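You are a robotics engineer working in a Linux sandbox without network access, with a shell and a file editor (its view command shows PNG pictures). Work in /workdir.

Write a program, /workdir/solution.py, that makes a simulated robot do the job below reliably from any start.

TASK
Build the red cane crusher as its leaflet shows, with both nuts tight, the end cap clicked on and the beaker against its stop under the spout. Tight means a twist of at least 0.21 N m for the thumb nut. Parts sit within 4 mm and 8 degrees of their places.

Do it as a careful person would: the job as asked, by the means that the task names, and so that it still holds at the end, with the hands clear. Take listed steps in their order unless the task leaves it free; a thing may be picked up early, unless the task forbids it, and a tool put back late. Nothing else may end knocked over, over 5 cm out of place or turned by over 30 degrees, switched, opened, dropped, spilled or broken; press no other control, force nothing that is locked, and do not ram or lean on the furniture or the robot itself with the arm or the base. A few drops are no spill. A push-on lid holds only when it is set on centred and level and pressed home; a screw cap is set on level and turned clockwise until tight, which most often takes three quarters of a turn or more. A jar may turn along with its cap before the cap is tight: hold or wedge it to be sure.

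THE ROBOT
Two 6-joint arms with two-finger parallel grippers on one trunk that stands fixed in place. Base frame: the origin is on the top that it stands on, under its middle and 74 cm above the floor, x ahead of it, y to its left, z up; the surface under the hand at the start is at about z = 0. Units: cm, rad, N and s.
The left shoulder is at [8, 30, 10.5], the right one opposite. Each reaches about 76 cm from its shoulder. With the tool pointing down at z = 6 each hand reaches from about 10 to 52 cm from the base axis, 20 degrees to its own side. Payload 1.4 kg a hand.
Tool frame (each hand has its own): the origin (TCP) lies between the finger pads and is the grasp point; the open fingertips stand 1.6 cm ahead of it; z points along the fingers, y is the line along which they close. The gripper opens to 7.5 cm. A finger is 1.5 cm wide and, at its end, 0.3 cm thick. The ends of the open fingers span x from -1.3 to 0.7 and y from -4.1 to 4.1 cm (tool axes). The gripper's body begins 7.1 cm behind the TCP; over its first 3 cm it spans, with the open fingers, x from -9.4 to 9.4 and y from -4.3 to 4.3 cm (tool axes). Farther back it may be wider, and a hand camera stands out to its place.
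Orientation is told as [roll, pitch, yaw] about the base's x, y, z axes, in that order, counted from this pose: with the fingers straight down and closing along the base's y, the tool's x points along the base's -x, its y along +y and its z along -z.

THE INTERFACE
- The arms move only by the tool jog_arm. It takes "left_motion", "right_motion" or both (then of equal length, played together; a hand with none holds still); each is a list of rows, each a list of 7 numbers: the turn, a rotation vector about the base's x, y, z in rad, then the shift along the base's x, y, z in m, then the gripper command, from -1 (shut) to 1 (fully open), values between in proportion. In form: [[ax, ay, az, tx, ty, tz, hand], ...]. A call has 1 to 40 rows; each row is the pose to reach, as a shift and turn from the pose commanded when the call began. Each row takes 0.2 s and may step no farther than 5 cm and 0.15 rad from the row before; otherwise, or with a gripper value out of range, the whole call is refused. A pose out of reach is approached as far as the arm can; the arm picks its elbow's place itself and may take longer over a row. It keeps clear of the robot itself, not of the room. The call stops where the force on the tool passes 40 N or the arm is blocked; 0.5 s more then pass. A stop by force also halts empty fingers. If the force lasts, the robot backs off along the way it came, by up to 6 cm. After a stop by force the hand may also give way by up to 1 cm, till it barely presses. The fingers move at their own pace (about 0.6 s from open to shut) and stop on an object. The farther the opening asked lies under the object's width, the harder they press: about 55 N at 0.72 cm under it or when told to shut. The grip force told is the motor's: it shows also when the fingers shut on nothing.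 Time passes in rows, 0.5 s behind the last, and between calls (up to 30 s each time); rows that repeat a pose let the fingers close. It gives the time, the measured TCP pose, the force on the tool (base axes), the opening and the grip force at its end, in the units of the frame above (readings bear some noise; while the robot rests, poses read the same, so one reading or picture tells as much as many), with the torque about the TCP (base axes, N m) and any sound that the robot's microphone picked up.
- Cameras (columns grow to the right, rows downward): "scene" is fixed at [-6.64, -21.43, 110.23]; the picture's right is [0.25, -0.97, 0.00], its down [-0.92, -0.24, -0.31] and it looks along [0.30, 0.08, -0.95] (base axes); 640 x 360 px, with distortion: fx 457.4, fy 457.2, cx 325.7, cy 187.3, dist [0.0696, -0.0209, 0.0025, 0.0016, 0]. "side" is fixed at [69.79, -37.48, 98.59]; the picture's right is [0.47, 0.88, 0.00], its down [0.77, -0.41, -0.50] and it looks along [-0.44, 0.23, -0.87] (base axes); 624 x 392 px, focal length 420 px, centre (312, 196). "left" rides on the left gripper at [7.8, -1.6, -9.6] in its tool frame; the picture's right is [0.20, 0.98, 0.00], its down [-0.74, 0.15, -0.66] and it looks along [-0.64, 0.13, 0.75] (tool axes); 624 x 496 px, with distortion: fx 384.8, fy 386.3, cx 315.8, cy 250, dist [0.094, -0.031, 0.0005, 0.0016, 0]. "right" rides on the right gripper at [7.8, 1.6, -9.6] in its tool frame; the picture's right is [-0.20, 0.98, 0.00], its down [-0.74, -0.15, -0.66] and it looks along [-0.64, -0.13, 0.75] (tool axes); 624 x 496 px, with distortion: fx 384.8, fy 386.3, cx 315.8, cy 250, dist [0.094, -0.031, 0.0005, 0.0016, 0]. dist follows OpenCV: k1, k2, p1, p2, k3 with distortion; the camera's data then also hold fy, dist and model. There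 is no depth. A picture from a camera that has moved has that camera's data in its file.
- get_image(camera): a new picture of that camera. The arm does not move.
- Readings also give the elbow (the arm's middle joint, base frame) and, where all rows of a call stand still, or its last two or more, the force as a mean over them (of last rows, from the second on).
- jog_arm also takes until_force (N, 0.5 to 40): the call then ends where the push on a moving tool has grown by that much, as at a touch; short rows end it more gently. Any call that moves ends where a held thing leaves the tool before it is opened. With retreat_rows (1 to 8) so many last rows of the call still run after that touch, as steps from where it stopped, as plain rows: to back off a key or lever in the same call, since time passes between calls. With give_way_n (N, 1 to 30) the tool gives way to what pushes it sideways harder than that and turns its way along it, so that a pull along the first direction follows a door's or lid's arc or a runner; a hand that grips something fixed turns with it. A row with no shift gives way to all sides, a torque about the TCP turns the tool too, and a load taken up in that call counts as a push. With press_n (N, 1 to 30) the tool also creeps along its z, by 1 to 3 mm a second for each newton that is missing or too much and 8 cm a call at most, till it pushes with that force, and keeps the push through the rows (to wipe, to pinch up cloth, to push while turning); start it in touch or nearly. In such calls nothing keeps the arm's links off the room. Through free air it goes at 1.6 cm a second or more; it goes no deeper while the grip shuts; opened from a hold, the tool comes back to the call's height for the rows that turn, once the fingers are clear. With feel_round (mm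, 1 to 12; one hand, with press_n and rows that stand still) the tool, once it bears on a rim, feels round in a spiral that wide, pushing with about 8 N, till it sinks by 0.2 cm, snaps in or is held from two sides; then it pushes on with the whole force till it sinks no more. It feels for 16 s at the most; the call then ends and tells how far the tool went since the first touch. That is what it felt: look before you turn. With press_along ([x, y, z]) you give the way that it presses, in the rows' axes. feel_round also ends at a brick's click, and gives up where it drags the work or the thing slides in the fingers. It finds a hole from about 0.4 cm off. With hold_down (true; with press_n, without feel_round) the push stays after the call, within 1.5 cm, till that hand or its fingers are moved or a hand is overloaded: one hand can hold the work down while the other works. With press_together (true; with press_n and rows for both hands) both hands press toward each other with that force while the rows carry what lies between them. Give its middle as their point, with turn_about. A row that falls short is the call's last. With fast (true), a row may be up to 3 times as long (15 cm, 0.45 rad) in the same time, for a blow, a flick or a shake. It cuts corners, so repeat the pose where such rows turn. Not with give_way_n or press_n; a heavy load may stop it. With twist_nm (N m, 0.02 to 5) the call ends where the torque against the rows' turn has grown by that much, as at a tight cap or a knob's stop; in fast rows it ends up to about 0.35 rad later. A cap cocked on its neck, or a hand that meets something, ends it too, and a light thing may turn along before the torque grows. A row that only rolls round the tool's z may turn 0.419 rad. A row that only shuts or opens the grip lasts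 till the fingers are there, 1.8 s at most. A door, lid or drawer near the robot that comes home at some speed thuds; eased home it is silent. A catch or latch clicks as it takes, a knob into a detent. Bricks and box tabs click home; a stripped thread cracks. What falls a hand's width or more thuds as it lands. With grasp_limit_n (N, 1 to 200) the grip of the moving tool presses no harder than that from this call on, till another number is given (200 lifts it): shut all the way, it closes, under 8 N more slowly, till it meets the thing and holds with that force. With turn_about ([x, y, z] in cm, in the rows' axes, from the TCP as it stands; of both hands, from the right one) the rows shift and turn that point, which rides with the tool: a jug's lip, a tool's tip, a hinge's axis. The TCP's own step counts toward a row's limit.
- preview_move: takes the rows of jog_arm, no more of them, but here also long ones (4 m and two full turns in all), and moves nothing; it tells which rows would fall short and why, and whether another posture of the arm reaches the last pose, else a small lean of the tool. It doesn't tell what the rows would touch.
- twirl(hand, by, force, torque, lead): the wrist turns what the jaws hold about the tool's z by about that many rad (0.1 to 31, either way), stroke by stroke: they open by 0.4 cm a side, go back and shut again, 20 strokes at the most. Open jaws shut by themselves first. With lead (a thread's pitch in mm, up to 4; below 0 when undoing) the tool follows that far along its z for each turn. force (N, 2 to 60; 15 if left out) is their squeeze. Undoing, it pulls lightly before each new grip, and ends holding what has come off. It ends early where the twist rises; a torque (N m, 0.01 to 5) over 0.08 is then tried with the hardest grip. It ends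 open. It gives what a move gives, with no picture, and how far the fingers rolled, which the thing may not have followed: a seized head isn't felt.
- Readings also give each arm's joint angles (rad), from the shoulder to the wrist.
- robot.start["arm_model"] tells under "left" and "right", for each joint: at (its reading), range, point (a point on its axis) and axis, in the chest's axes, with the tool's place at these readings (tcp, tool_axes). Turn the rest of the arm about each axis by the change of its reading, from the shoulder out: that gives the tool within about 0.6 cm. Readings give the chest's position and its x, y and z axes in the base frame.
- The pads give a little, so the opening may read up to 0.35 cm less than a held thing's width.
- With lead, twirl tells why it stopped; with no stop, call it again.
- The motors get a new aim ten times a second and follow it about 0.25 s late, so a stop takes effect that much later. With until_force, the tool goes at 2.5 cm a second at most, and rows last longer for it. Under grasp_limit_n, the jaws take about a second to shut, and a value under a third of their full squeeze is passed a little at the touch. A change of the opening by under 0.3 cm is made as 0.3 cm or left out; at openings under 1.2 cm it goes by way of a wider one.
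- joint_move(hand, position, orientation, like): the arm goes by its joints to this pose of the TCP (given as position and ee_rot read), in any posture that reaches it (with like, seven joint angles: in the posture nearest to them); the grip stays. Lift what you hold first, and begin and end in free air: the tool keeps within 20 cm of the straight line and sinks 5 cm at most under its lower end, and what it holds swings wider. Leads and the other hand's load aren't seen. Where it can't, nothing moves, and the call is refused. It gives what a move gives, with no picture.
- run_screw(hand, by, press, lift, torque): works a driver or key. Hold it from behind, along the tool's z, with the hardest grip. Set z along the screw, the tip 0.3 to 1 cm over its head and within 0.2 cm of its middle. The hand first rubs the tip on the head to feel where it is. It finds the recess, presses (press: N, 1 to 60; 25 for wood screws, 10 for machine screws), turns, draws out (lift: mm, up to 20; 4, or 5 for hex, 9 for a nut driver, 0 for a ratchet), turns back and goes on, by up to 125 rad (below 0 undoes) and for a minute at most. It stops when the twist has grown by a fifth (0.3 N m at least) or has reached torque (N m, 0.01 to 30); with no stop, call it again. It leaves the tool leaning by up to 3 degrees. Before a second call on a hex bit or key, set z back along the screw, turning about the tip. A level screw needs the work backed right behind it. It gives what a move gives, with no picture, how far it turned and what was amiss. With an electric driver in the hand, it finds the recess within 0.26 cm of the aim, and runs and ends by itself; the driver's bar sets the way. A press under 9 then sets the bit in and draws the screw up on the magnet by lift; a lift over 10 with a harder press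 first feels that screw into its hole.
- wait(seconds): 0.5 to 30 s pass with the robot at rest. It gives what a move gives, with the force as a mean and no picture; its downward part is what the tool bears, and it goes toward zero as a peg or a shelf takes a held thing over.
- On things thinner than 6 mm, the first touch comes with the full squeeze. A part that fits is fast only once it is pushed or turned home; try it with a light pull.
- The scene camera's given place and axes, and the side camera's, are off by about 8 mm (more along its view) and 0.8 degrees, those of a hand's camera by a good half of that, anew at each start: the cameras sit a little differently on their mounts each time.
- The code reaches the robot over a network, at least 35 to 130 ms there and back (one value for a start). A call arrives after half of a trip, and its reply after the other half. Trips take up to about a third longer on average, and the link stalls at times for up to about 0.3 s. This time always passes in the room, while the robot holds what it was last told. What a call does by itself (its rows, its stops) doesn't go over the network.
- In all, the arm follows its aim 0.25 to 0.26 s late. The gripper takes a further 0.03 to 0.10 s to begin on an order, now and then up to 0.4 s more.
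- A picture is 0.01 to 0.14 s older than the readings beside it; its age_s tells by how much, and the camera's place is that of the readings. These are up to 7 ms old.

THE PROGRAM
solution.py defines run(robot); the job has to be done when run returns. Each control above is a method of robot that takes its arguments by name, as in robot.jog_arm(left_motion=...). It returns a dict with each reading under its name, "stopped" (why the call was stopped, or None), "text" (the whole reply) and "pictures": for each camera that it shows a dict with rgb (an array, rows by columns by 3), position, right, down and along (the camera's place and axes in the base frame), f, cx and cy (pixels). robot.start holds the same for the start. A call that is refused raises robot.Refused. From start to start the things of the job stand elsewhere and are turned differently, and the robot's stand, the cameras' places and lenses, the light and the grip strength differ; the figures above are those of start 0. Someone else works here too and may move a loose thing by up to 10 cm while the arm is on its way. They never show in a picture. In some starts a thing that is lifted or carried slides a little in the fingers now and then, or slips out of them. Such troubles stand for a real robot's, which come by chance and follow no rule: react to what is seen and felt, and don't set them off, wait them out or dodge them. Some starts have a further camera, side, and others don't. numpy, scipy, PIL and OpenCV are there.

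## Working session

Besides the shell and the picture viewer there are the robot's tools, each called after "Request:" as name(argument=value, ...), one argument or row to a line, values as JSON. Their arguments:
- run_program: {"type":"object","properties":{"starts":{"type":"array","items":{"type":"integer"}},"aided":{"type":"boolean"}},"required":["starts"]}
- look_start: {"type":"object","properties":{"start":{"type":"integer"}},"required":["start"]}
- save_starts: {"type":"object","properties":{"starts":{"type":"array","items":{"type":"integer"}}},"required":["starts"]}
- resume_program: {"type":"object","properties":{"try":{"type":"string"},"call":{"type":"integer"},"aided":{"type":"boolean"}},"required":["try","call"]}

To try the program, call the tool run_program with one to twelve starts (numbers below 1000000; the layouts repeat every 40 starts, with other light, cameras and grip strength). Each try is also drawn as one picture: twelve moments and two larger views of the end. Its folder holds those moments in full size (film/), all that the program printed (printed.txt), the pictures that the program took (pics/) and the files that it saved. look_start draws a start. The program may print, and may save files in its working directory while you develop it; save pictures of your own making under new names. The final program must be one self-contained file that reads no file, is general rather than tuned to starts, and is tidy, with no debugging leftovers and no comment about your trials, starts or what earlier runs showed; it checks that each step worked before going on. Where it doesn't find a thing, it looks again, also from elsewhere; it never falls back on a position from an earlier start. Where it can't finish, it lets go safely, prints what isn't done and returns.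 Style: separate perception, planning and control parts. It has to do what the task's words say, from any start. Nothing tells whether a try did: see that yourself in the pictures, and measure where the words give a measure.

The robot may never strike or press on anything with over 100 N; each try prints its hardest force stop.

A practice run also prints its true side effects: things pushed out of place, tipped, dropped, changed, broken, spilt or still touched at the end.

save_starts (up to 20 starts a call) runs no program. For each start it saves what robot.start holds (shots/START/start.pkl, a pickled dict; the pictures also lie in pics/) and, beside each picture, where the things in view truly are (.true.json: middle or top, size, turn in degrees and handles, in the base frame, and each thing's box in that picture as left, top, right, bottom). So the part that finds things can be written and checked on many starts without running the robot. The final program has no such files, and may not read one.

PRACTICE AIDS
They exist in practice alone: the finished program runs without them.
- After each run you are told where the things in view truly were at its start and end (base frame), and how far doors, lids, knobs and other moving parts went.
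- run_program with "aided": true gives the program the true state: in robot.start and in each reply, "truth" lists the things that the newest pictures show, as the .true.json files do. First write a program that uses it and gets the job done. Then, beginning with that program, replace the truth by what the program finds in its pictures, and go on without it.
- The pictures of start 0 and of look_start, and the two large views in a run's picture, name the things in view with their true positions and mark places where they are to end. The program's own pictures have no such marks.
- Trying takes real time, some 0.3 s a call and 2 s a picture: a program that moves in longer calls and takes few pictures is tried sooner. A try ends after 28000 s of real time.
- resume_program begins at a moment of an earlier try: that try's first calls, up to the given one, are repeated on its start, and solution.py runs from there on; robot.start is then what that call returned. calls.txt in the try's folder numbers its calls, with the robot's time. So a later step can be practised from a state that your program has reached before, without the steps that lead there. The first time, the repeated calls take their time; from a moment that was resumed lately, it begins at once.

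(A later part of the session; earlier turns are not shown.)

```bash
cd /workdir && python3 - <<'E'
exec(open('/workdir/dev/sub.py').read())
sub('j_scout', """                    if not (accept(scene, match, 0.86, little) or accept(scene, match, 0.7, much)):
                        doubtful.append(match)""", """                    loose = 0.86 if by_a_foot(match.part.middle()) else 0.7
                    if not (accept(scene, match, 0.86, little) or accept(scene, match, loose, much)):
                        doubtful.append(match)""")
E
grep -n "FOOT_PLATES\|^TRUNK\|^GUARDED\|^PARK" -A3 src/b_arm.py | head -50; cat src/c_shape.py | sed -n 150,282p; time ./fk.sh 2>&1 | tail -50
```

```text
11:PARK = np.array([-1.1, -0.3, 1.25, 1.4, 1.57, 0.0])
12-TOOL_DOWN = np.diag([-1.0, 1.0, -1.0])
13-FULL_OPENING = 7.5
14-FINGER_TIP = 1.62
--
19:FOOT_PLATES = [block((2.3, 9.7), (20 * side, 40 * side), (-1, 0.4)) for side in (1, -1)]
20:TRUNK = FOOT_PLATES + [tube(4.2, -1, 8, at=(6, 30)), tube(4.2, -1, 8, at=(6, -30)), tube(5.3, -1, 8.5),
21-                       rod((1, 0, 7), (-15, 0, 53), 2.2), tube(10, 52, 74, at=(-12, 0)),
22-                       block((-8, 4.5), (-23, 23), (-1, 12))]
23:GUARDED = TRUNK + [tube(6.6, 7.2, 12, at=(6, 30 * side)) for side in (1, -1)]
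24-BODY, OTHER_ARM = "robot's body", "other arm"
25-
26-
    fine += [tube(0.4, TRAY_FLOOR, STUD_TOP, at=at) for at in STUDS]
    fine += [tube(1.41, TRAY_FLOOR, SOCKET_TOP, 0.92, at) for at in SOCKETS]
    stop = [block((2.63, 2.93), (-1.18, 1.18), (BASE_TOP, 2.35)).moved(pose(STOP_MIDDLE) @ spin(k * np.pi / 4))
            for k in range(5)]
    return Shape(fine, fine + stop, pitch=0.3)


def _roll_shape(top):
    return Shape([tube(0.59, 0, 1.5), tube(2.14, 1.5, 7.4), tube(0.59, 7.4, top)], pitch=0.2)


def _gear_shape():
    tooth = np.array([[1.82, -0.29, 0], [2.2, -0.23, 0], [2.55, -0.09, 0]])
    outline = np.concatenate([carry(spin(k * np.pi / 6), np.r_[tooth, tooth[::-1] * [1, -1, 1]]) for k in range(12)])
    sides = list(zip(outline, np.roll(outline, -1, 0)))
    teeth = [block((1.7, 2.45), (-0.15, 0.15), (0, 1), smooth=True).moved(spin(k * np.pi / 6)) for k in range(12)]
    return Shape([tube(1.2, 1, 2, 0.63), tube(1.82, 0, 1, 0.63, smooth=True)] + teeth,
                 [tube(1.2, 1, 2), tube(2.55, 0, 1)], rings=[(0, 0, 0, 0.6, -1)],
                 lines=[(a, b, unit(np.cross(b - a, Z))) for a, b in sides] + [(a + Z, b + Z, Z) for a, b in sides])


def _crank_shape():
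    end = (8.8, 0)
    arm = [tube(1.3, 0, 2, 0.62), block((1, 8.8), (-0.73, 0.73), (0.4, 1.3)), tube(1, 0, 1.6, at=end)]
    handle = [tube(r, z0, z1, at=end, smooth=True) for r, z0, z1 in ((0.85, 1.6, 2.8), (1.1, 2.8, 5.4), (1, 5.4, 6.25))]
    return Shape(arm + handle, arm + [tube(1.15, 1.6, 6.6, at=end)], rings=[(*end, 6.6, 0.6, 1)], pitch=0.2)


def _plate_shape():
    holes = [(x, y - 3.2, 0.46) for x, y in STUDS] + [(x, y - 3.2, 0.93) for x, y in SOCKETS]
    return Shape([block((-10, 10), (-3, 3), (0, 0.8), holes)], pitch=0.2)


def _stand_shape():
    """A leaflet's stand: the card leans towards +x, over the foot sheet, on two gussets."""
    lean = pose(axes=rot_about(Y, CARD_LEAN))
    card = block((0, 0.3), (-21.1, 21.1), (0, 30.6)).moved(lean)
    sheet = block((0, SHEET_DEPTH), (-21.1, 21.1), (0, 0.25))
    tip, top = np.array([18.6, 0, 0.25]), carry(lean, (0.3, 0, 24.2))
    slope = pose(tip, rot_onto(Z, unit(top - tip)))
    pieces = [(slope, (-13, 0), (-1, 9)), (slope, (-6.9, 0), (9, 15)), (slope, (-2, 0), (15, 20)),
              (lean, (0, 5), (3, 19))]
    gussets = [block(xs, (y - 0.15, y + 0.15), zs).moved(at) for y in (-12.7, 12.7) for at, xs, zs in pieces]
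    return Shape([card, sheet], [card, sheet] + gussets, pitch=0.5,
                 lines=[(top + y * Y, tip + y * Y, unit([1, 0, 0.3])) for y in (-12.7, 12.7)])


BASE = Kind("base", _base_shape())
BUSH = Kind("bush", Shape([tube(0.87, 0, 1.1, 0.63), tube(1.25, 1.1, 1.55, 0.63, smooth=True),
                           tube(1.25, 1.1, 1.7, 0.78)], [tube(0.87, 0, 1.1), tube(1.25, 1.1, 1.7)]),
            ("brass",), (0, 180, 71, 90), 0,
            [Grip((0, 0, 1.4), 2.5, past=(0.68, 0.18)), Grip((0, 0, 0.45), 1.74, past=(0.3, 0.5), effort=0.2),
             Grip((0, 0, 1.4), 2.5, 1.3, past=(0.1, 0.1), effort=5.0)],
            ((0, 0), (71, 71), (103, 71)))
SHORT_ROLL = Kind("short roll", _roll_shape(11.3), ("grey", "black", "ribbed", "thick"), (0, 90), 0,
                  [Grip((0, 0, 5.0), 4.28, 0.0), Grip((0, 0, 6.4), 4.28, 0.4), Grip((0, 0, 9.3), 1.18, 0.0, effort=0.3),
                   Grip((0, 0, 3.2), 4.28, 1.25, effort=6.0), Grip((0, 0, 5.6), 4.28, 1.25, effort=6.0),
                   Grip((0, 0, 2.3), 4.28, 1.25, effort=8.0), Grip((0, 0, 8.6), 1.18, effort=4.0),
                   Grip((0, 0, 10.6), 1.18, effort=4.0), Grip((0, 0, 0.6), 1.18, 1.25, effort=8.0)],
                  ((90, 90),), 0.3)
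LONG_ROLL = Kind("long roll", _roll_shape(14.4), SHORT_ROLL.signs, (0, 90), 0,
                 SHORT_ROLL.grips + [Grip((0, 0, 12.0), 1.18, 0.4, effort=0.4)], ((90, 90),), 0.3)
ROLLS = (SHORT_ROLL, LONG_ROLL)
RIBS = Shape([tube(2.1, 1.9, 7.0, smooth=True)], pitch=0.3,
             lines=[(2.1 * out + 1.9 * Z, 2.1 * out + 7 * Z, out) for out in heading(np.arange(18) * np.pi / 9)])
SLEEVE = Kind("sleeve", Shape([tube(0.94, 0, 8.3, 0.55)]), ("black", "grey", "thin"), (0, 90), 0,
              [Grip((0, 0, 6.6), 1.88, 0.4), Grip((0, 0, 4.2), 1.88)], ((0, 0), (90, 90)), 0.03)
PLATE = Kind("top plate", _plate_shape(), ("red",), (0,), 1,
             [Grip((x, 0, 0.4), 6.0, past=(0.65, 0.65), turns=2) for x in (0, -3, 3, -6.6, 6.6)]
             + [Grip((x, 0, 0.4), 6.0, past=(0.27, 0.27), effort=3.0, turns=2) for x in (0, -3, 3)], mass=0.17)
NUT = Kind("thumb nut", Shape([tube(0.87, 0, 0.5, 0.5), tube(1.47, 0.5, 1.5, 0.42)]), ("brass",), (0, 90, 55, 180), 0,
           [Grip((0, 0, 1.0), 2.9, past=(0.65, 0.35))], ((0, 0), (20, 0), (90, 90), (103, 90)))
GEAR = Kind("gear", _gear_shape(), ("black", "grey"), (0, 180, 24, 150, 90), 12,
            [Grip((0, 0, 1.6), 2.4, past=(0.5, 0.3))], ((0, 0), (30, 0), (90, 90)), 0.03)
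CRANK = Kind("crank", _crank_shape(), ("grey",), (0, 85, -85), 1,
             [Grip((0, 0, 1.3), 2.6, past=(0.9, 0.5)), Grip((8.8, 0, 4.2), 2.2, effort=4.0),
              Grip((8.8, 0, 3.3), 2.2, 1.3, effort=8.0)],
             ((0, 0), (89, 89), (-89, -89)), 0.06)
CAP = Kind("end cap", Domed([tube(1.19, 0, 1.3)], [tube(1.2, 0, 1.8)], [(0, 0, 0, 0.71, -1)], 0.24, 1.58, 1.3),
           ("black",), (0, 180, 90), 0, [Grip((0, 0, 0.75), 2.4, past=(0.5, 0.55))],
           ((0, 0), (20, 0), (90, 90), (103, 90)))
BEAKER = Kind("beaker", Shape([tube(2.52, 0, 0.2, smooth=True), tube(2.52, 0, 4.8, 2.37)], [tube(2.52, 0, 4.8)],
                              pitch=0.25), ("grey",), (0, 25, 90), 0,
              [Grip((0, 0, 3.4), 5.04, 0.4), Grip((0, 0, 4.2), 5.04, 1.25, effort=4.0, turns=48)],
              ((0, 0), (20, 0), (90, 90)))
TILE = block((-14, 14), (-14, 14), (0, BOARD_TOP))
TILE_CORE = block((-13.8, 13.8), (-13.8, 13.8), (0, BOARD_TOP - 0.25))
BOARDS = {1: Shape([TILE] + [tube(1.6, BOARD_TOP, 2.9, 0.66, (9.05, y)) for y in (-8.5, 0, 8.5)], pitch=0.3),
          -1: Shape([TILE], [TILE] + [block((6.3, 13.7), (y - 0.5, y + 0.5), (1.2, 2.2)) for y in (-5, 5)], pitch=0.3)}
STAND = _stand_shape()


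@dataclass(eq=False)
class Seat:
    """A part's place in the base's frame, to which it comes from the direction `out`. On its way it enters or passes
    something at each of the distances in `gates`, and it falls the last `drop` on its own. `shaft` is the seat of the
    roll over whose shaft it goes, and `droop` the angle by which it then hangs towards its x."""
    kind: Kind
    place: tuple
    gates: tuple
    drop: float = 0.0
    shaft: object = None
    out: tuple = (0, 0, 1)
    droop: float = 0.0

    def at(self, turn):
        """The pose of the seated part, turned so far about its axis."""
        return pose(self.place, rot_about(Z, turn) @ rot_about(Y, self.droop))

    def offset(self, at):
        """How far a part's pose lies before the seat, and how far beside its way."""
        offset = at[:3, 3] - self.place
        return offset @ self.out, norm(np.cross(offset, self.out))


ROLL_SEATS = [Seat(kind, (*at, 8.3), (1.5,)) for kind, at in zip((LONG_ROLL, SHORT_ROLL, SHORT_ROLL), SOCKETS[::-1])]


def _on_shaft(kind, roll, z, gates=(), drop=0.0, droop=0.0):
    top = roll.place[2] + roll.kind.corners[:, 2].max()
    return Seat(kind, (*roll.place[:2], z), (top - z, *gates), drop, roll, droop=droop)


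CRANK_SEAT = _on_shaft(CRANK, ROLL_SEATS[0], 19.9, droop=3.7 * DEG)
SEATS = ([Seat(BUSH, (*roll.place[:2], 8.1), (1.1,), 0.45) for roll in ROLL_SEATS] + ROLL_SEATS
         + [Seat(SLEEVE, (*at, TRAY_FLOOR), (STUD_TOP - TRAY_FLOOR,)) for at in STUDS]
         + [Seat(PLATE, (0, 3.2, 16.3), (6.4, 3.3, 2.3))]
         + [_on_shaft(BUSH, roll, 16.0, (1.1,), 0.45) for roll in ROLL_SEATS]
         + [Seat(NUT, (*at, PLATE_TOP + THREAD), (STUD_TOP - PLATE_TOP - THREAD,)) for at in STUDS]
         + [_on_shaft(GEAR, roll, 17.7, (1.0,) * (roll.kind is SHORT_ROLL)) for roll in ROLL_SEATS]
         + [CRANK_SEAT, _on_shaft(CAP, ROLL_SEATS[0], 21.92),
            Seat(BEAKER, (0, -5.6, BASE_TOP + 0.1), (0.9,), out=(0, -0.995, 0.1))])
COUNTS = {seat.kind: sum(other.kind is seat.kind for other in SEATS) for seat in SEATS}
  2572, in go
  2572, in go
  2572, in go
  2572, in go
  2572, in go
  2572, in go
  2572, in go
  2572, in go
  2572, in go
  2572, in go
  2572, in go
  2572, in go
  2572, in go
  2572, in go
  2572, in go
  2572, in go
  2572, in go
  2572, in go
  2572, in go
  2572, in go
  2572, in go
  2572, in go
  2572, in go
  2572, in go
  2572, in go
  2572, in go
  2572, in go
  2572, in go
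  2572, in go
  2572, in go
  2572, in go
  2572, in go
  2572, in go
  2572, in go
  2572, in go
  2572, in go
  2572, in go
  2572, in go
  2572, in go
  2572, in go
  2572, in go
  2572, in go
  2572, in go
  2572, in go
  2572, in go
  2572, in go
  2572, in go
  2572, in go
  2572, in go
  2572, in go
real	6m36.640s
user	12m45.423s
sys	0m2.071s
```

```bash
cd /workdir && cat dev/fake.py; python3 dev/fake.py 0 2>&1 | tail -12 | cut -c1-300
```

```text
"""offline planner harness: perfect robot, perfect perception"""
exec(open('/workdir/dev/lib.py').read())
import traceback
LOGS=[]
def log(*a): LOGS.append(' '.join(str(np.round(x,2) if isinstance(x,(np.ndarray,float)) else x) for x in a))
LENS=dict(rgb=np.zeros((496,624,3),np.uint8),f=384.8,fy=386.3,cx=315.8,cy=250,dist=[.094,-.031,0,0,0])
class FakeDriver(Driver):
    def __init__(s,robot):
        s.arms={h:Arm(h) for h in HANDS};s.lenses={h:LENS for h in HANDS};s.wish={h:PARK.copy() for h in HANDS};s.asked=dict.fromkeys(HANDS,7.5);s.load=dict.fromkeys(HANDS,0.);s.push={h:np.zeros(3) for h in HANDS};s.sounds=[];s.rows=0;s.calls=0;s.pics=0;s.width={};s.was=False;s.carried=np.zeros(2)
        s.readings={f'{h}_{k}':v for h in HANDS for k,v in dict(grip_force=50,ft_force=np.zeros(3),moment=np.zeros(3)).items()}
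    def joints(s,h): return s.wish[h]
    def read(s,h): return s.arms[h].read_joints(s.wish[h])
    def opening(s,h): return max(s.asked[h],s.width.get(h,0))
    def picture(s,h): s.pics+=1;return Picture(LENS,h,s.read(h),Frame(s.tool(h)@s.arms[h].mount(),None),[s.balls(e) for e in HANDS])
    def play(s,h,postures,openings=None,**k):
        if np.isnan(np.array(postures)).any(): raise Trouble('nan')
        if s.load[h]:
            P=s.arms[h].tool(np.r_[[s.wish[h]],postures])[:,:3,3]
            if not s.was: s.z0=P[0,2]
            L=norm(np.diff(P,axis=0));s.carried+=[L.sum(),L[P[1:,2]-s.z0>9].sum()]
        s.was=any(s.load.values())
        s.wish[h]=np.array(postures[-1]);s.rows+=len(postures);s.calls+=1
        if openings is not None:
            s.asked[h]=float(np.ravel(openings)[-1])
            if s.asked[h]>s.width.get(h,0): s.width.pop(h,None)
        if s.push[h].any(): s.sounds.append('snap')
Driver=FakeDriver
def find_in_hand(part,pictures,mount,screens=()): part.frame.parent=pictures[0].frame;return 1.
def find_crusher(scene,pictures,held=None): return {t:(1.,100) for t in [scene.base,held]+scene.parts}
def find_in_seat(scene,part,pictures): return part.frame.at
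class Fake(Builder):
    def survey(s): pass
    def sighted(s,*a): return 1.
    def pinch(s,h,part,grip): s.drive.width[h]=grip.width-.1;return Builder.pinch(s,h,part,grip)
    def forget(s,part): pass
    def retrieve(s,k): pass
    def check_base(s): pass
Screwing.sight=lambda s:0.
def _t(s): s.arrive();s.nut.frame.at=pose((*s.nut.seat.place[:2],PLATE_TOP))
Screwing.tighten=_t
def scene_file(s):
    f=sorted(glob.glob(f'/workdir/runs/0[2-9][0-9]_start{s}/scene.pkl'))
    return f[-1] if f and (not '/023_' in f[-1] or not os.path.exists(f'/workdir/tmp/scene{s}.pkl')) else f'/workdir/tmp/scene{s}.pkl'
def fake(s):
    d=pickle.load(open(f'/workdir/tmp/G{s}.pkl','rb'));W=Fake(None);W.scene=unpack_scene(d);W.unseen=[];W.floor=0.
    for h in HANDS: W.arms[h].values=d['values'][h].copy()
    return W
def force(W,seat):
    W.held.clear();W.drive.width.clear();W.drive.asked=dict.fromkeys(HANDS,7.5);W.drive.wish={h:PARK.copy() for h in HANDS}
    if not W.scene.fitted(seat):
        L=W.scene.loose(seat.kind)
        if sum(p.kind is seat.kind for p in W.scene.parts)<COUNTS[seat.kind]: L=[Part(seat.kind,None)];W.scene.parts+=L
        L[0].frame=Frame(W.scene.base.frame.at,None);L[0].sit(seat,W.scene.base)
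if os.environ.get('NOLOW'): Space.low_way=lambda *a:None
def trial(s):
    W=fake(s);t=time.time();out=[];LOGS.clear()
    for k,seat in enumerate(SEATS):
        n=len(LOGS)
        try: W.persist(seat,4)
        except Trouble as e: out.append(f'FAIL {k}:{e}');force(W,seat)
        except Exception: out.append(traceback.format_exc()[-600:]);force(W,seat)
        else:
            T=[l[8:] for l in LOGS[n:] if l.startswith('TROUBLE')]
            if T: out.append(f'{k}:{T}')
    open(f'/workdir/tmp/fake{s}.log','w').write('\n'.join(LOGS))
    print(s,'legs',sum(l.startswith('LEG') for l in LOGS),'sim %.0f cpu %.0f carry %.0f high %.0f'%(W.drive.rows*.2+W.drive.calls*.6,time.time()-t,*W.drive.carried),*out,flush=True);return W
if __name__=='__main__' and sys.argv[0].endswith('fake.py'):
    for s in sys.argv[1:]: trial(int(s))
AttributeError: 'FakeDriver' object has no attribute 'misses'
  2572, in go
    drive.follow(hand, [start, goal], opening=opening)
    ~~~~~~~~~~~~^^^^^^^^^^^^^^^^^^^^^^^^^^^^^^^^^^^^^^
  File "/workdir/tmp/all.py", line 2463, in follow
    stopped = self.play(hand, postures + [way[-1]], opening) or self.true_up(hand)
                                                                ~~~~~~~~~~~~^^^^^^
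  File "/workdir/tmp/all.py", line 2473, in true_up
    arm, wish, misses = self.arms[hand], self.wish[hand], self.misses[hand]
                                                          ^^^^^^^^^^^
AttributeError: 'FakeDriver' object has no attribute 'misses'
```

```bash
cd /workdir && sed -i 's/s.was=False;s.carried/s.misses={h:[] for h in HANDS};s.was=False;s.carried/' dev/fake.py && (timeout 570 ./fk.sh > tmp/fk17.txt 2>&1; cat tmp/fk17.txt | cut -c1-260)
```

```text
(no output)
```

```bash
cd /workdir && pkill -f dev/fake.py; ls -lt tmp/fake*.log | head -50
```

```text
-rw-r--r-- 1 agent agent 14817 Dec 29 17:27 tmp/fake12.log
-rw-r--r-- 1 agent agent 13935 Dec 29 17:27 tmp/fake11.log
-rw-r--r-- 1 agent agent 13706 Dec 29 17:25 tmp/fake10.log
-rw-r--r-- 1 agent agent 15288 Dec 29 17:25 tmp/fake9.log
-rw-r--r-- 1 agent agent 13417 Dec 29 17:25 tmp/fake8.log
-rw-r--r-- 1 agent agent 16354 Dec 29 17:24 tmp/fake6.log
-rw-r--r-- 1 agent agent 14556 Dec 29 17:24 tmp/fake7.log
-rw-r--r-- 1 agent agent 13957 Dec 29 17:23 tmp/fake5.log
-rw-r--r-- 1 agent agent 15046 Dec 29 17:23 tmp/fake4.log
-rw-r--r-- 1 agent agent 13564 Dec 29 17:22 tmp/fake3.log
-rw-r--r-- 1 agent agent 14785 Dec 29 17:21 tmp/fake2.log
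-rw-r--r-- 1 agent agent 15456 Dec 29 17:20 tmp/fake0.log
-rw-r--r-- 1 agent agent 13419 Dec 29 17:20 tmp/fake1.log
-rw-r--r-- 1 agent agent  1824 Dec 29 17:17 tmp/fake37.log
-rw-r--r-- 1 agent agent  1855 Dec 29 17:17 tmp/fake34.log
-rw-r--r-- 1 agent agent  1870 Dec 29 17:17 tmp/fake30.log
-rw-r--r-- 1 agent agent  1883 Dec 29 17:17 tmp/fake27.log
-rw-r--r-- 1 agent agent  1864 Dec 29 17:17 tmp/fake26.log
-rw-r--r-- 1 agent agent  1874 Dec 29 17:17 tmp/fake24.log
-rw-r--r-- 1 agent agent  1854 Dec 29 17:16 tmp/fake25.log
-rw-r--r-- 1 agent agent  1852 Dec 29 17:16 tmp/fake23.log
-rw-r--r-- 1 agent agent  1975 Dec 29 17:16 tmp/fake21.log
-rw-r--r-- 1 agent agent  1917 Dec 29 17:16 tmp/fake22.log
-rw-r--r-- 1 agent agent  1853 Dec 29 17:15 tmp/fake20.log
-rw-r--r-- 1 agent agent  1855 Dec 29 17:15 tmp/fake19.log
-rw-r--r-- 1 agent agent  1880 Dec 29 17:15 tmp/fake18.log
-rw-r--r-- 1 agent agent  1863 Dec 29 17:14 tmp/fake17.log
-rw-r--r-- 1 agent agent  1889 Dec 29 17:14 tmp/fake16.log
-rw-r--r-- 1 agent agent  1767 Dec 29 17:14 tmp/fake15.log
-rw-r--r-- 1 agent agent  1830 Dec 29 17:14 tmp/fake14.log
-rw-r--r-- 1 agent agent  1843 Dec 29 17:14 tmp/fake13.log
```

```bash
cd /workdir && for s in 0 1 2 3 4 5 6 7 8 9 10 11 12; do echo "$s legs $(grep -c ^LEG tmp/fake$s.log) $(grep ^TROUBLE tmp/fake$s.log | sort | uniq -c | tr '\n' ';' | cut -c1-250)"; done; cat tmp/e5.py; cat dev/devrun.py | head -90
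```

```text
0 legs 23 
1 legs 19       1 TROUBLE no crank is to be found;
2 legs 21 
3 legs 19       1 TROUBLE no thumb nut is to be found;
4 legs 22 
5 legs 20       1 TROUBLE no crank is to be found;
6 legs 23 
7 legs 20 
8 legs 20       1 TROUBLE no crank is to be found;
9 legs 21 
10 legs 20       1 TROUBLE no crank is to be found;
11 legs 19       1 TROUBLE no bush is to be found;
12 legs 20       4 TROUBLE no hand can take the beaker there;
def run(robot): full(robot)
import sys,pickle,time,os,importlib.util,traceback,glob
LOG=open('log.txt','w')
def devlog(*a):
    if isinstance(a[0],str) and not a[0]: return
    if isinstance(a[0],str) and a[0]=='TROUBLE' and not isinstance(a[1],Trouble): print('TRACE',traceback.format_exc(),file=LOG)
    print(*[np.round(x,2) if isinstance(x,(np.ndarray,float)) else x for x in a],file=LOG,flush=True)
class Spy:
    """counts calls, keeps the metadata of pictures"""
    def __init__(s,r): s.r=r;s.start=r.start;s.Refused=r.Refused;s.n=0;s.last=r.start;s.meta=[];s.drive=None;s.rec=[];s.truth=r.start.get('truth')
    def __getattr__(s,k):
        f=getattr(s.r,k)
        def call(**a):
            r=f(**a);s.n+=1
            if k=='get_image':
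                c=a['camera'];s.truth=r.get('truth');s.meta.append(dict(n=s.n,cam=c,lens={x:y for x,y in r['pictures'][c].items() if x!='rgb'},last={x:y for x,y in s.last.items() if x not in('pictures','truth','text','arm_model')},truth=r.get('truth')))
                pickle.dump(s.meta,open('meta.pkl','wb'))
            else:
                s.last=r
                odd=[(x,r[x]) for x in r if not x.startswith(('left_','right_','time_s','text','pictures','truth','chest','head')) and r[x] and 'joints allow' not in x and 'stops so far' not in x and 'stopped in' not in x]
                if odd: devlog('  !',s.n,k,odd)
            return r
        return call
def which_start(robot):
    p=np.r_[robot.start['left_position'],robot.start['right_position']]
    T=pickle.load(open('/workdir/tmp/startpos.pkl','rb'));return min(T,key=lambda s:norm(T[s]-p))
def unpack_scene(d):
    K={k.name:k for k in COUNTS};S=Scene(Part(BASE,Frame(d['base'],None)),d['wood'] if isinstance(d['wood'],tuple) else tuple(tuple(d['wood'][h]) for h in HANDS))
    S.boards=[(BOARDS[k],Frame(a,None)) for k,a in d['boards']];S.stands=[(STAND,Frame(a@pose((-2.5*(k>0)*('v2' not in d),0,0)),None)) for k,a in enumerate(d['stands'])];S.clutter=[Solid(*c) for c in d['clutter']]
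    S.parts=[Part(K[n],Frame(grounded(S,K[n],a),doubt(3*DEG,.2))) for n,a in d['parts']];return S
def dev_setup(robot,H):
    s=which_start(robot);d=pickle.load(open(f'/workdir/tmp/scene{s}.pkl','rb'))
    for h in HANDS:
        t=H.drive.tool(h);az=-SIDE[h]*H.drive.joints(h)[0]
        H.drive.play(h,H.drive.line(h,nudged(t,np.r_[-0.45*heading(az+np.pi/2),-2,0,13]),step=2))
    for h in HANDS: H.arms[h].values=d['values'][h].copy()
    H.scene=unpack_scene(d);H.unseen=[];H.floor=0.;devlog('start',s,os.getcwd());return s
NPIC=[0]
def snap(outlines,part):
    """drawn outlines, one panel a picture"""
    ims=[];name=part.kind.name[:3];centre=part.middle() if part.kind in(PLATE,CRANK) else part.frame.world()[:3,3];half=max(4.5,min(12,1.2*part.kind.shape.size))
    for p in dict.fromkeys(o.picture for o in outlines):
        if centre is None: c,k=p.size/2,1.
        else: c,dep=p.project(centre);k=250/(half*p.focal[0]/dep)
        A=np.array([[-k,0,250+k*c[0]],[0,-k,250+k*c[1]]]);im=cv2.warpAffine((255*(p.rgb[:,:,::-1]/255.)**0.8).astype(np.uint8),A,(500,500),flags=cv2.INTER_CUBIC)
        for o in outlines:
            if o.picture is p and len(o.rows):
                for x in o.lay()[1]@A[:,:2].T+A[:,2]: cv2.circle(im,tuple(np.round(x*16).astype(int)),11,(255,255,0),-1,cv2.LINE_AA,4)
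        ims.append(im)
    NPIC[0]+=1;devlog('  v%03d'%NPIC[0]);ims and cv2.imwrite('v%03d_%s.jpg'%(NPIC[0],name),np.hstack(ims))
REC=[]
def record(drive):
    play=drive.play
    def logged(hand,*a,**k):
        r=play(hand,*a,**k);R=drive.readings
        REC.append(dict(hand=hand,aim=drive.aim[hand].copy(),read=drive.read(hand),f=R[hand+'_ft_force'],m=R[hand+'_moment'],load=drive.load[hand],stop=r,t=R['time_s']));pickle.dump(REC,open('rec.pkl','wb'));return r
    drive.play=logged
def save_state(W,robot,tag):
    """checkpoint for resume_program"""
    S=W.scene;d=W.drive
    part=lambda p:(p.kind.name,p.frame.at,p.frame.cov,SEATS.index(p.seat) if p.seat else None)
    st=dict(v2=1,values={h:W.arms[h].values for h in HANDS},base=S.base.frame.at,wood=S.wood,boards=[(1 if len(sh.fine)>1 else -1,f.at) for sh,f in S.boards],stands=[f.at for _,f in S.stands],clutter=[(c.at,c.half,c.round) for c in S.clutter],parts=[],
        full=[part(p) for p in S.parts],held={h:part(p) for h,p in W.held.items()},drive={k:getattr(d,k) for k in('aim','lead','push','asked','load','wish','readings','lenses')},more={k:getattr(W,k) for k in('done',) if hasattr(W,k)})
    st['drive']['readings']={k:v for k,v in d.readings.items() if k not in('pictures','truth','arm_model')}
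    pickle.dump(st,open('ck_%03d_%s.pkl'%(robot.n,tag),'wb'));devlog('== checkpoint',robot.n,tag,'t=%.0f cpu=%.0f'%(d.readings['time_s'],time.process_time()))
def resume(robot,f):
    st=pickle.load(open(glob.glob('/workdir/runs/'+f+'*.pkl')[0],'rb'));K={k.name:k for k in COUNTS}
    robot.start=dict(st['drive']['readings'],pictures=st['drive']['lenses']);robot.last=robot.start;robot.n=int(f.split('ck_')[1][:3]);W=Builder(robot);S=W.scene=unpack_scene(st)
    for h in HANDS: W.arms[h].values=st['values'][h]
    W.unseen=[];W.floor=0.;vars(W.drive).update(st['drive']);vars(W).update(st['more'])
    S.parts=[Part(K[n],Frame(a,c,S.base.frame if k is not None else None),None if k is None else SEATS[k]) for n,a,c,k in st['full']]
    W.held={h:Part(K[n],Frame(a,c,Frame(W.drive.tool(h)@W.arms[h].mount(),None))) for h,(n,a,c,k) in st['held'].items()};return W

def dump_scene(W,f):
    S=W.scene
    pickle.dump(dict(v2=1,values={h:W.arms[h].values for h in HANDS},base=S.base.frame.at,wood=S.wood,boards=[(1 if len(sh.fine)>1 else -1,fr.at) for sh,fr in S.boards],stands=[fr.at for _,fr in S.stands],clutter=[(c.at,c.half,c.round) for c in S.clutter],parts=[(p.kind.name,p.frame.at) for p in S.parts]),open(f,'wb'))
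def full(robot,ck=None,last=20):
    robot=Spy(robot);t0=time.time();W=resume(robot,ck) if ck else Builder(robot);end='done'
    try:
        if not ck: W.survey();dump_scene(W,'scene.pkl');devlog('missing',[k.name for k in W.scene.missing()])
        for seat in SEATS[W.done:last]:
            save_state(W,robot,'s%02d'%W.done);devlog('real %.0f'%(time.time()-t0));W.persist(seat);W.done+=1
    except Trouble as e: end=str(e)
    except Exception as e: devlog(traceback.format_exc());end=repr(e)
    save_state(W,robot,'end')
    try: W.leave()
    except Exception as e: devlog(traceback.format_exc())
    LOG.flush();T=sum('TROUBLE' in l for l in open('log.txt'))
    print(W.done,end,'' if W.aligned else 'NOT ALIGNED','| %d troubles, %d pics, real %.0f cpu %.0f sim %.0f'%(T,len(robot.meta),time.time()-t0,time.process_time(),W.drive.readings['time_s']))
```

```bash
cd /workdir && ./mk.sh tmp/e5.py && mkdir -p bak/src_ctx17a && cp src/*.py bak/src_ctx17a/ && python3 dev/final.py
```

```text
3335 lines
```

Request:
run_program(
  starts=[61,88,67,70,74,77,60,91],
  aided=true,
)

```text
start 61: the program ran to its end; ended at 2647 s after 1221 calls; force stops 0; side effects: none; picture: runs/039_start61/film.png
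truly, at the start (base frame, cm): crusher base middle [30.0, -7.0, 9.3], turned -90.0 degrees; juice beaker middle [42.1, 18.6, 3.6], turned -72.0 degrees; brass bush middle [18.8, 18.2, 2.1], turned 75.0 degrees; brass bush middle [41.0, 28.8, 2.1], turned -151.0 degrees; brass bush middle [18.7, 41.5, 0.9], turned -150.0 degrees; brass bush middle [13.3, 29.1, 0.9], turned -116.0 degrees; brass bush middle [17.9, 10.0, 2.1], turned 65.0 degrees; brass bush middle [49.1, 27.4, 1.0], turned 120.0 degrees; long roll middle [39.8, 9.7, 8.4], turned -70.0 degrees; short roll middle [31.0, 21.0, 6.9], turned -116.0 degrees; short roll middle [37.8, 35.9, 6.9], turned -55.0 degrees; spacer sleeve middle [31.4, -46.3, 5.4], turned -100.0 degrees; spacer sleeve middle [30.4, -52.0, 5.4], turned -100.0 degrees; top plate middle [39.6, -42.4, 2.6], turned -100.0 degrees; gear middle [17.6, -24.1, 1.9], turned 131.0 degrees; gear middle [26.0, -39.0, 2.2], turned -100.0 degrees
truly, at the end (base frame, cm): crusher base middle [30.0, -7.0, 9.3], turned -90.0 degrees; juice beaker middle [24.4, -7.0, 4.2], turned 27.0 degrees; brass bush middle [31.6, -10.1, 9.1], turned 14.0 degrees; brass bush middle [31.6, -3.9, 9.1], turned -150.0 degrees; brass bush middle [34.8, -7.1, 16.9], turned -143.0 degrees; brass bush middle [31.6, -3.9, 16.9], turned -108.0 degrees; brass bush middle [34.8, -7.1, 9.1], turned 45.0 degrees; long roll middle [34.8, -7.1, 15.6], turned -75.0 degrees; short roll middle [31.6, -10.2, 14.1], turned -155.0 degrees; short roll middle [31.6, -3.9, 14.1], turned -110.0 degrees; spacer sleeve middle [33.2, 1.2, 12.1], turned -40.0 degrees; spacer sleeve middle [33.2, -15.2, 12.1], turned 3.0 degrees; top plate middle [33.2, -7.0, 16.7], turned -90.0 degrees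; gear middle [31.6, -3.9, 18.8], turned 72.0 degrees; gear middle [34.8, -7.1, 18.8], turned 37.0 degrees; gear middle [31.6, -10.2, 18.8], turned -116.0 degrees
20 done  | 6 troubles, 350 pics, real 4052 cpu 318 sim 2647

start 88: the program ran to its end; ended at 1974 s after 948 calls; force stops 0; side effects: none; picture: runs/039_start88/film.png
truly, at the start (base frame, cm): crusher base middle [29.3, -6.4, 9.3], turned -88.0 degrees; juice beaker middle [28.6, 10.5, 3.6], turned 77.0 degrees; brass bush middle [26.6, 22.6, 2.1], turned -179.0 degrees; brass bush middle [38.7, 38.4, 0.9], turned -158.0 degrees; brass bush middle [44.0, 11.1, 2.1], turned -106.0 degrees; brass bush middle [44.0, 17.9, 2.1], turned -101.0 degrees; brass bush middle [20.4, 13.2, 2.1], turned -42.0 degrees; brass bush middle [17.9, 19.5, 2.1], turned -150.0 degrees; long roll middle [35.1, 25.2, 8.4], turned -139.0 degrees; short roll middle [32.8, 33.3, 6.9], turned -111.0 degrees; short roll middle [33.7, 7.4, 2.2], turned -90.0 degrees; spacer sleeve middle [33.5, -42.7, 5.4], turned -90.0 degrees; spacer sleeve middle [33.5, -48.5, 5.4], turned -90.0 degrees; top plate middle [41.0, -37.5, 2.6], turned -90.0 degrees; gear middle [21.5, -22.3, 1.8], turned -180.0 degrees; gear middle [27.0, -36.5, 2.2], turned -90.0 degrees
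truly, at the end (base frame, cm): crusher base middle [29.3, -6.4, 9.3], turned -88.0 degrees; juice beaker middle [23.6, -6.6, 4.2], turned 69.0 degrees; brass bush middle [31.0, -9.5, 16.9], turned 151.0 degrees; brass bush middle [30.8, -3.4, 16.9], turned 25.0 degrees; brass bush middle [31.0, -9.5, 9.1], turned -119.0 degrees; brass bush middle [34.3, -6.3, 16.9], turned -111.0 degrees; brass bush middle [34.2, -6.3, 9.1], turned 17.0 degrees; brass bush middle [30.8, -3.3, 9.1], turned -130.0 degrees; long roll middle [34.2, -6.3, 15.6], turned -178.0 degrees; short roll middle [31.0, -9.5, 14.1], turned -119.0 degrees; short roll middle [30.8, -3.4, 14.1], turned 95.0 degrees; spacer sleeve middle [32.8, -14.5, 12.1], turned -8.0 degrees; spacer sleeve middle [32.3, 1.9, 12.1], turned -141.0 degrees; top plate middle [32.5, -6.3, 16.7], turned -88.0 degrees; gear middle [34.2, -6.3, 18.8], turned 131.0 degrees; gear middle [31.0, -9.5, 18.8], turned 35.0 degrees
20 done  | 1 troubles, 243 pics, real 3365 cpu 213 sim 1974

start 67: the program ran to its end; ended at 2343 s after 1238 calls; force stops 0; side effects: none; picture: runs/039_start67/film.png
truly, at the start (base frame, cm): crusher base middle [26.8, -17.6, 9.3], turned -168.0 degrees; juice beaker middle [30.7, 2.1, 3.6], turned 108.0 degrees; brass bush middle [27.4, 16.1, 2.1], turned 130.0 degrees; brass bush middle [18.5, 12.8, 2.1], turned 36.0 degrees; brass bush middle [18.7, 8.2, 2.1], turned 164.0 degrees; brass bush middle [17.5, 26.4, 2.1], turned 119.0 degrees; brass bush middle [35.7, 16.8, 2.1], turned -81.0 degrees; brass bush middle [16.7, 17.9, 2.1], turned 3.0 degrees; long roll middle [17.5, -9.0, 2.3], turned 179.0 degrees; short roll middle [34.4, 22.4, 6.9], turned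 -158.0 degrees; short roll middle [38.9, 0.1, 6.9], turned 19.0 degrees; spacer sleeve middle [33.5, -53.6, 5.4], turned -90.0 degrees; spacer sleeve middle [33.5, -59.4, 5.4], turned -90.0 degrees; top plate middle [41.0, -48.4, 2.6], turned -90.0 degrees; gear middle [27.1, -38.8, 2.2], turned -90.0 degrees; gear middle [27.0, -60.5, 2.2], turned 133.0 degrees
truly, at the end (base frame, cm): crusher base middle [26.8, -17.6, 9.3], turned -168.0 degrees; juice beaker middle [30.7, 2.1, 3.6], turned 108.0 degrees; brass bush middle [30.2, -18.5, 9.1], turned 97.0 degrees; brass bush middle [24.1, -19.8, 9.1], turned -12.0 degrees; brass bush middle [27.9, -22.4, 9.1], turned 103.0 degrees; brass bush middle [17.5, 26.4, 2.1], turned 119.0 degrees; brass bush middle [27.9, -22.3, 17.0], turned -101.0 degrees; brass bush middle [20.1, 10.6, 2.2], turned -97.0 degrees; long roll middle [27.9, -22.3, 15.6], turned -33.0 degrees; short roll middle [30.2, -18.4, 14.1], turned -153.0 degrees; short roll middle [24.1, -19.7, 14.1], turned 18.0 degrees; spacer sleeve middle [19.5, -22.4, 12.2], turned 37.0 degrees; spacer sleeve middle [35.5, -18.9, 12.2], turned -36.0 degrees; top plate middle [27.5, -20.6, 16.7], turned -168.0 degrees; gear middle [27.1, -38.8, 2.2], turned -90.0 degrees; gear middle [27.1, -60.5, 2.2], turned 133.0 degrees
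9 the bush does not go in NOT ALIGNED | 17 troubles, 422 pics, real 3767 cpu 278 sim 2343

start 70: the program ran to its end; ended at 1993 s after 974 calls; force stops 0; side effects: none; picture: runs/039_start70/film.png
truly, at the start (base frame, cm): crusher base middle [26.8, 3.7, 9.3], turned -92.0 degrees; juice beaker middle [27.6, 22.8, 3.6], turned 102.0 degrees; brass bush middle [35.0, 35.1, 2.1], turned 109.0 degrees; brass bush middle [35.4, 42.7, 2.1], turned 179.0 degrees; brass bush middle [43.2, 15.6, 0.9], turned 89.0 degrees; brass bush middle [23.6, 39.2, 2.1], turned 0.0 degrees; brass bush middle [43.1, 29.8, 2.1], turned 35.0 degrees; brass bush middle [37.9, 20.8, 2.1], turned 81.0 degrees; long roll middle [30.3, 57.4, 2.2], turned 177.0 degrees; short roll middle [43.0, 45.5, 6.9], turned -124.0 degrees; short roll middle [8.7, 48.6, 2.2], turned -105.0 degrees; spacer sleeve middle [30.8, -34.7, 5.4], turned -93.0 degrees; spacer sleeve middle [30.4, -40.5, 5.4], turned -93.0 degrees; top plate middle [38.5, -29.9, 2.6], turned -93.0 degrees; gear middle [24.7, -14.6, 2.1], turned -105.0 degrees; gear middle [24.6, -28.1, 2.2], turned -93.0 degrees
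truly, at the end (base frame, cm): crusher base middle [26.8, 3.7, 9.3], turned -92.0 degrees; juice beaker middle [21.2, 3.9, 4.2], turned -139.0 degrees; brass bush middle [28.5, 6.7, 9.1], turned 51.0 degrees; brass bush middle [28.4, 0.5, 16.9], turned 141.0 degrees; brass bush middle [31.8, 3.6, 16.9], turned -26.0 degrees; brass bush middle [28.3, 0.6, 9.1], turned -28.0 degrees; brass bush middle [31.7, 3.6, 9.1], turned 52.0 degrees; long roll middle [31.7, 3.6, 15.6], turned 37.0 degrees; short roll middle [28.4, 0.6, 14.1], turned 158.0 degrees; short roll middle [28.6, 6.7, 14.1], turned 64.0 degrees; spacer sleeve middle [30.3, 11.8, 12.1], turned -32.0 degrees; spacer sleeve middle [29.7, -4.6, 12.1], turned -69.0 degrees; top plate middle [30.0, 3.6, 16.7], turned -92.0 degrees; gear middle [31.8, 3.7, 18.8], turned -108.0 degrees; gear middle [28.4, 0.6, 18.8], turned 1.0 degrees; gear middle [28.5, 6.8, 18.8], turned 32.0 degrees
20 done  | 0 troubles, 258 pics, real 3408 cpu 229 sim 1993

start 74: the program ran to its end; ended at 2151 s after 1048 calls; force stops 0; side effects: none; picture: runs/039_start74/film.png
truly, at the start (base frame, cm): crusher base middle [26.5, -6.7, 9.3], turned 90.0 degrees; juice beaker middle [25.0, 11.5, 3.6], turned -138.0 degrees; brass bush middle [37.4, 18.0, 2.1], turned 143.0 degrees; brass bush middle [29.5, 22.1, 2.1], turned 152.0 degrees; brass bush middle [17.7, 12.1, 2.1], turned 12.0 degrees; brass bush middle [30.8, 31.3, 2.1], turned 73.0 degrees; brass bush middle [20.9, 22.9, 2.1], turned 122.0 degrees; brass bush middle [32.3, 15.1, 2.1], turned -175.0 degrees; long roll middle [33.8, 33.1, 3.3], turned 33.0 degrees; short roll middle [35.1, 41.4, 2.5], turned -159.0 degrees; short roll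 middle [42.5, 10.6, 6.9], turned -47.0 degrees; spacer sleeve middle [33.0, -43.0, 5.4], turned -88.0 degrees; spacer sleeve middle [33.1, -48.8, 5.4], turned -88.0 degrees; top plate middle [40.3, -37.5, 2.6], turned -88.0 degrees; gear middle [19.6, -51.4, 2.2], turned 79.0 degrees; gear middle [26.3, -37.0, 2.2], turned -88.0 degrees
truly, at the end (base frame, cm): crusher base middle [26.5, -6.7, 9.3], turned 90.0 degrees; juice beaker middle [32.2, -6.7, 4.2], turned -9.0 degrees; brass bush middle [24.8, -9.7, 9.1], turned 135.0 degrees; brass bush middle [21.7, -6.7, 16.9], turned 158.0 degrees; brass bush middle [21.7, -6.8, 9.1], turned -6.0 degrees; brass bush middle [24.9, -9.8, 16.9], turned -45.0 degrees; brass bush middle [25.0, -3.7, 16.9], turned 121.0 degrees; brass bush middle [24.9, -3.7, 9.1], turned 157.0 degrees; long roll middle [21.7, -6.7, 15.6], turned -143.0 degrees; short roll middle [24.9, -9.8, 14.1], turned -105.0 degrees; short roll middle [25.0, -3.7, 14.1], turned -60.0 degrees; spacer sleeve middle [23.3, -14.9, 12.1], turned 22.0 degrees; spacer sleeve middle [23.4, 1.5, 12.1], turned 17.0 degrees; top plate middle [23.3, -6.8, 16.7], turned 90.0 degrees; gear middle [24.8, -9.8, 18.8], turned 152.0 degrees; gear middle [25.0, -3.7, 18.8], turned -64.0 degrees
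20 done  | 2 troubles, 279 pics, real 3753 cpu 237 sim 2151

start 77: the program ran to its end; ended at 2071 s after 980 calls; force stops 0; side effects: none; picture: runs/039_start77/film.png
truly, at the start (base frame, cm): crusher base middle [29.7, 22.1, 9.3], turned -93.0 degrees; juice beaker middle [28.0, 38.2, 3.2], turned 77.0 degrees; brass bush middle [26.3, 46.8, 2.1], turned 147.0 degrees; brass bush middle [21.5, 54.7, 2.1], turned 26.0 degrees; brass bush middle [31.7, 59.8, 2.1], turned -70.0 degrees; brass bush middle [41.7, 35.0, 0.9], turned -128.0 degrees; brass bush middle [30.0, 68.5, 0.9], turned -2.0 degrees; brass bush middle [27.7, 54.7, 2.1], turned -92.0 degrees; long roll middle [19.6, 42.8, 8.4], turned 5.0 degrees; short roll middle [16.0, 60.5, 5.7], turned 118.0 degrees; short roll middle [34.1, 76.0, 2.2], turned -173.0 degrees; spacer sleeve middle [34.4, -12.5, 5.4], turned -86.0 degrees; spacer sleeve middle [34.8, -18.3, 5.4], turned -86.0 degrees; top plate middle [41.5, -6.7, 2.6], turned -86.0 degrees; gear middle [26.8, 4.7, 2.2], turned 88.0 degrees; gear middle [27.4, -6.8, 2.2], turned -86.0 degrees
truly, at the end (base frame, cm): crusher base middle [29.7, 22.1, 9.3], turned -93.0 degrees; juice beaker middle [24.1, 22.5, 4.2], turned 162.0 degrees; brass bush middle [34.5, 21.8, 9.1], turned 84.0 degrees; brass bush middle [31.5, 25.1, 9.1], turned -13.0 degrees; brass bush middle [34.5, 21.8, 16.9], turned -128.0 degrees; brass bush middle [31.5, 25.1, 16.9], turned 55.0 degrees; brass bush middle [31.1, 18.9, 16.9], turned -146.0 degrees; brass bush middle [31.0, 18.9, 9.1], turned -171.0 degrees; long roll middle [34.5, 21.8, 15.6], turned -70.0 degrees; short roll middle [31.1, 18.9, 14.1], turned 6.0 degrees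; short roll middle [31.5, 25.1, 14.1], turned 68.0 degrees; spacer sleeve middle [33.4, 30.1, 12.1], turned -49.0 degrees; spacer sleeve middle [32.4, 13.7, 12.1], turned -33.0 degrees; top plate middle [32.9, 21.9, 16.7], turned -93.0 degrees; gear middle [34.6, 21.8, 18.8], turned 86.0 degrees; gear middle [31.0, 18.9, 18.8], turned -79.0 degrees
20 done  | 2 troubles, 257 pics, real 3350 cpu 200 sim 2071

start 60: the program ran to its end; ended at 1952 s after 984 calls; force stops 0; side effects: none; picture: runs/039_start60/film.png
truly, at the start (base frame, cm): crusher base middle [27.6, -2.9, 9.3], turned 88.0 degrees; juice beaker middle [32.5, 13.2, 3.3], turned 172.0 degrees; brass bush middle [43.4, 22.3, 2.1], turned 94.0 degrees; brass bush middle [25.7, 32.6, 2.1], turned 145.0 degrees; brass bush middle [35.1, 34.6, 2.1], turned -47.0 degrees; brass bush middle [40.3, 42.4, 2.1], turned 169.0 degrees; brass bush middle [20.3, 34.1, 2.1], turned 104.0 degrees; brass bush middle [17.1, 19.2, 2.1], turned -80.0 degrees; long roll middle [43.1, 13.8, 7.2], turned -114.0 degrees; short roll middle [31.7, 23.7, 6.9], turned 149.0 degrees; short roll middle [24.0, 18.2, 6.9], turned -96.0 degrees; spacer sleeve middle [33.4, -39.8, 5.4], turned -92.0 degrees; spacer sleeve middle [33.2, -45.6, 5.4], turned -92.0 degrees; top plate middle [41.1, -34.8, 2.6], turned -92.0 degrees; gear middle [28.3, -26.8, 2.2], turned -92.0 degrees; gear middle [27.1, -33.3, 2.2], turned -92.0 degrees
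truly, at the end (base frame, cm): crusher base middle [27.6, -2.9, 9.3], turned 88.0 degrees; juice beaker middle [33.4, -3.2, 4.2], turned 154.0 degrees; brass bush middle [26.2, 0.2, 9.1], turned 16.0 degrees; brass bush middle [25.9, -6.0, 9.1], turned 159.0 degrees; brass bush middle [26.2, 0.2, 16.9], turned -39.0 degrees; brass bush middle [26.0, -6.0, 16.9], turned 96.0 degrees; brass bush middle [22.9, -2.7, 16.9], turned -41.0 degrees; brass bush middle [22.8, -2.8, 9.1], turned -45.0 degrees; long roll middle [22.9, -2.7, 15.6], turned -149.0 degrees; short roll middle [25.9, -6.0, 14.1], turned 125.0 degrees; short roll middle [26.2, 0.2, 14.1], turned -127.0 degrees; spacer sleeve middle [24.2, -11.0, 12.1], turned 14.0 degrees; spacer sleeve middle [24.7, 5.4, 12.1], turned -79.0 degrees; top plate middle [24.5, -2.8, 16.7], turned 88.0 degrees; gear middle [22.9, -2.7, 18.8], turned -90.0 degrees; gear middle [26.2, 0.3, 18.8], turned -81.0 degrees
20 done  | 0 troubles, 267 pics, real 3420 cpu 194 sim 1952

start 91: the program ran to its end; ended at 2801 s after 1274 calls; force stops 0; side effects: none; picture: runs/039_start91/film.png
truly, at the start (base frame, cm): crusher base middle [22.1, -6.5, 9.3], turned -94.0 degrees; juice beaker middle [31.7, 14.8, 3.6], turned 2.0 degrees; brass bush middle [43.8, 22.7, 2.1], turned 44.0 degrees; brass bush middle [16.2, 36.9, 0.9], turned -16.0 degrees; brass bush middle [25.2, 26.7, 2.1], turned -162.0 degrees; brass bush middle [29.4, 35.8, 2.1], turned 59.0 degrees; brass bush middle [19.0, 20.5, 2.1], turned 149.0 degrees; brass bush middle [20.5, 15.4, 2.1], turned 151.0 degrees; long roll middle [35.0, 37.1, 7.2], turned 2.0 degrees; short roll middle [30.6, 22.7, 3.3], turned 89.0 degrees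; short roll middle [31.8, 30.0, 6.9], turned -110.0 degrees; spacer sleeve middle [32.1, -41.2, 5.4], turned -85.0 degrees; spacer sleeve middle [32.6, -47.0, 5.4], turned -85.0 degrees; top plate middle [39.1, -35.4, 2.6], turned -85.0 degrees; gear middle [24.3, -27.2, 2.2], turned -85.0 degrees; gear middle [25.0, -35.7, 2.2], turned -85.0 degrees
truly, at the end (base frame, cm): crusher base middle [22.1, -6.5, 9.3], turned -94.0 degrees; juice beaker middle [16.3, -6.2, 4.2], turned 179.0 degrees; brass bush middle [26.9, -6.9, 16.9], turned 7.0 degrees; brass bush middle [23.9, -3.7, 16.9], turned 95.0 degrees; brass bush middle [23.9, -3.6, 9.1], turned -177.0 degrees; brass bush middle [23.4, -9.8, 16.9], turned 42.0 degrees; brass bush middle [23.4, -9.7, 9.1], turned 89.0 degrees; brass bush middle [26.9, -6.8, 9.1], turned -176.0 degrees; long roll middle [26.9, -6.9, 15.6], turned -79.0 degrees; short roll middle [23.4, -9.7, 14.1], turned -127.0 degrees; short roll middle [23.9, -3.7, 14.1], turned 157.0 degrees; spacer sleeve middle [25.9, 1.5, 12.1], turned 22.0 degrees; spacer sleeve middle [24.7, -15.0, 12.1], turned 15.0 degrees; top plate middle [25.3, -6.8, 16.7], turned -94.0 degrees; gear middle [26.9, -6.9, 18.8], turned -110.0 degrees; gear middle [23.3, -9.7, 18.8], turned 27.0 degrees
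20 done  | 15 troubles, 374 pics, real 4170 cpu 350 sim 2801
```

```bash
cd /workdir && ./keep.sh 039 >/dev/null 2>&1; ./tr.sh 039 200; cat lg.sh; grep -n "checkpoint" runs/039_start67/log.txt
```

```text
-- 039_start60

-- 039_start61
 1 9: fingers did not get bush; 1 10: fingers did not get bush; 1 10: no hand can take bush up; 1 11: right arm stopped on its way (right hand out of reach, approached as far as arm can); 2 11: no han

-- 039_start67
 1 8: right arm cannot reach along its line; 1 8: right hand cannot bring part there as it holds it; 1 9: bush does not sit well; 1 9: fingers did not get bush; 3 9: bush does not go in; 1 9: bush has

-- 039_start70

-- 039_start74
 1 13: thumb nut does not go in; 1 18: end cap is not where it was;

-- 039_start77
 1 12: thumb nut is not where it was; 1 15: gear is not where it was;

-- 039_start88
 1 17: crank is not where it was;

-- 039_start91
 1 4: left arm stopped on its way (stopped in row 3 (left hand): held thing left tool; commanded pose is now measured one); 2 17: right hand cannot bring part there as it holds it; 1 17: right arm sto

#!/bin/bash
# lg.sh RUN FROM TO : log between the LEG lines of two seats, compact
awk -v a="LEG $2 " -v b="LEG $3 " 'index($0,a)==1{p=1} index($0,b)==1{p=0} p' /workdir/runs/$1/log.txt | grep -v -E "${4:-^XXX}" | sed -e 's/  */ /g;s/\[ /[/g;s/ \]/]/g' | cut -c1-${5:-170}
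32:== checkpoint 122 s00 t=284 cpu=83
52:== checkpoint 143 s01 t=323 cpu=86
72:== checkpoint 164 s02 t=361 cpu=88
92:== checkpoint 186 s03 t=404 cpu=91
112:== checkpoint 210 s04 t=456 cpu=95
132:== checkpoint 233 s05 t=515 cpu=110
152:== checkpoint 253 s06 t=554 cpu=114
191:== checkpoint 288 s07 t=597 cpu=117
224:== checkpoint 330 s08 t=675 cpu=122
367:== checkpoint 463 s09 t=908 cpu=154
1130:== checkpoint 1227 end t=2309 cpu=277
```

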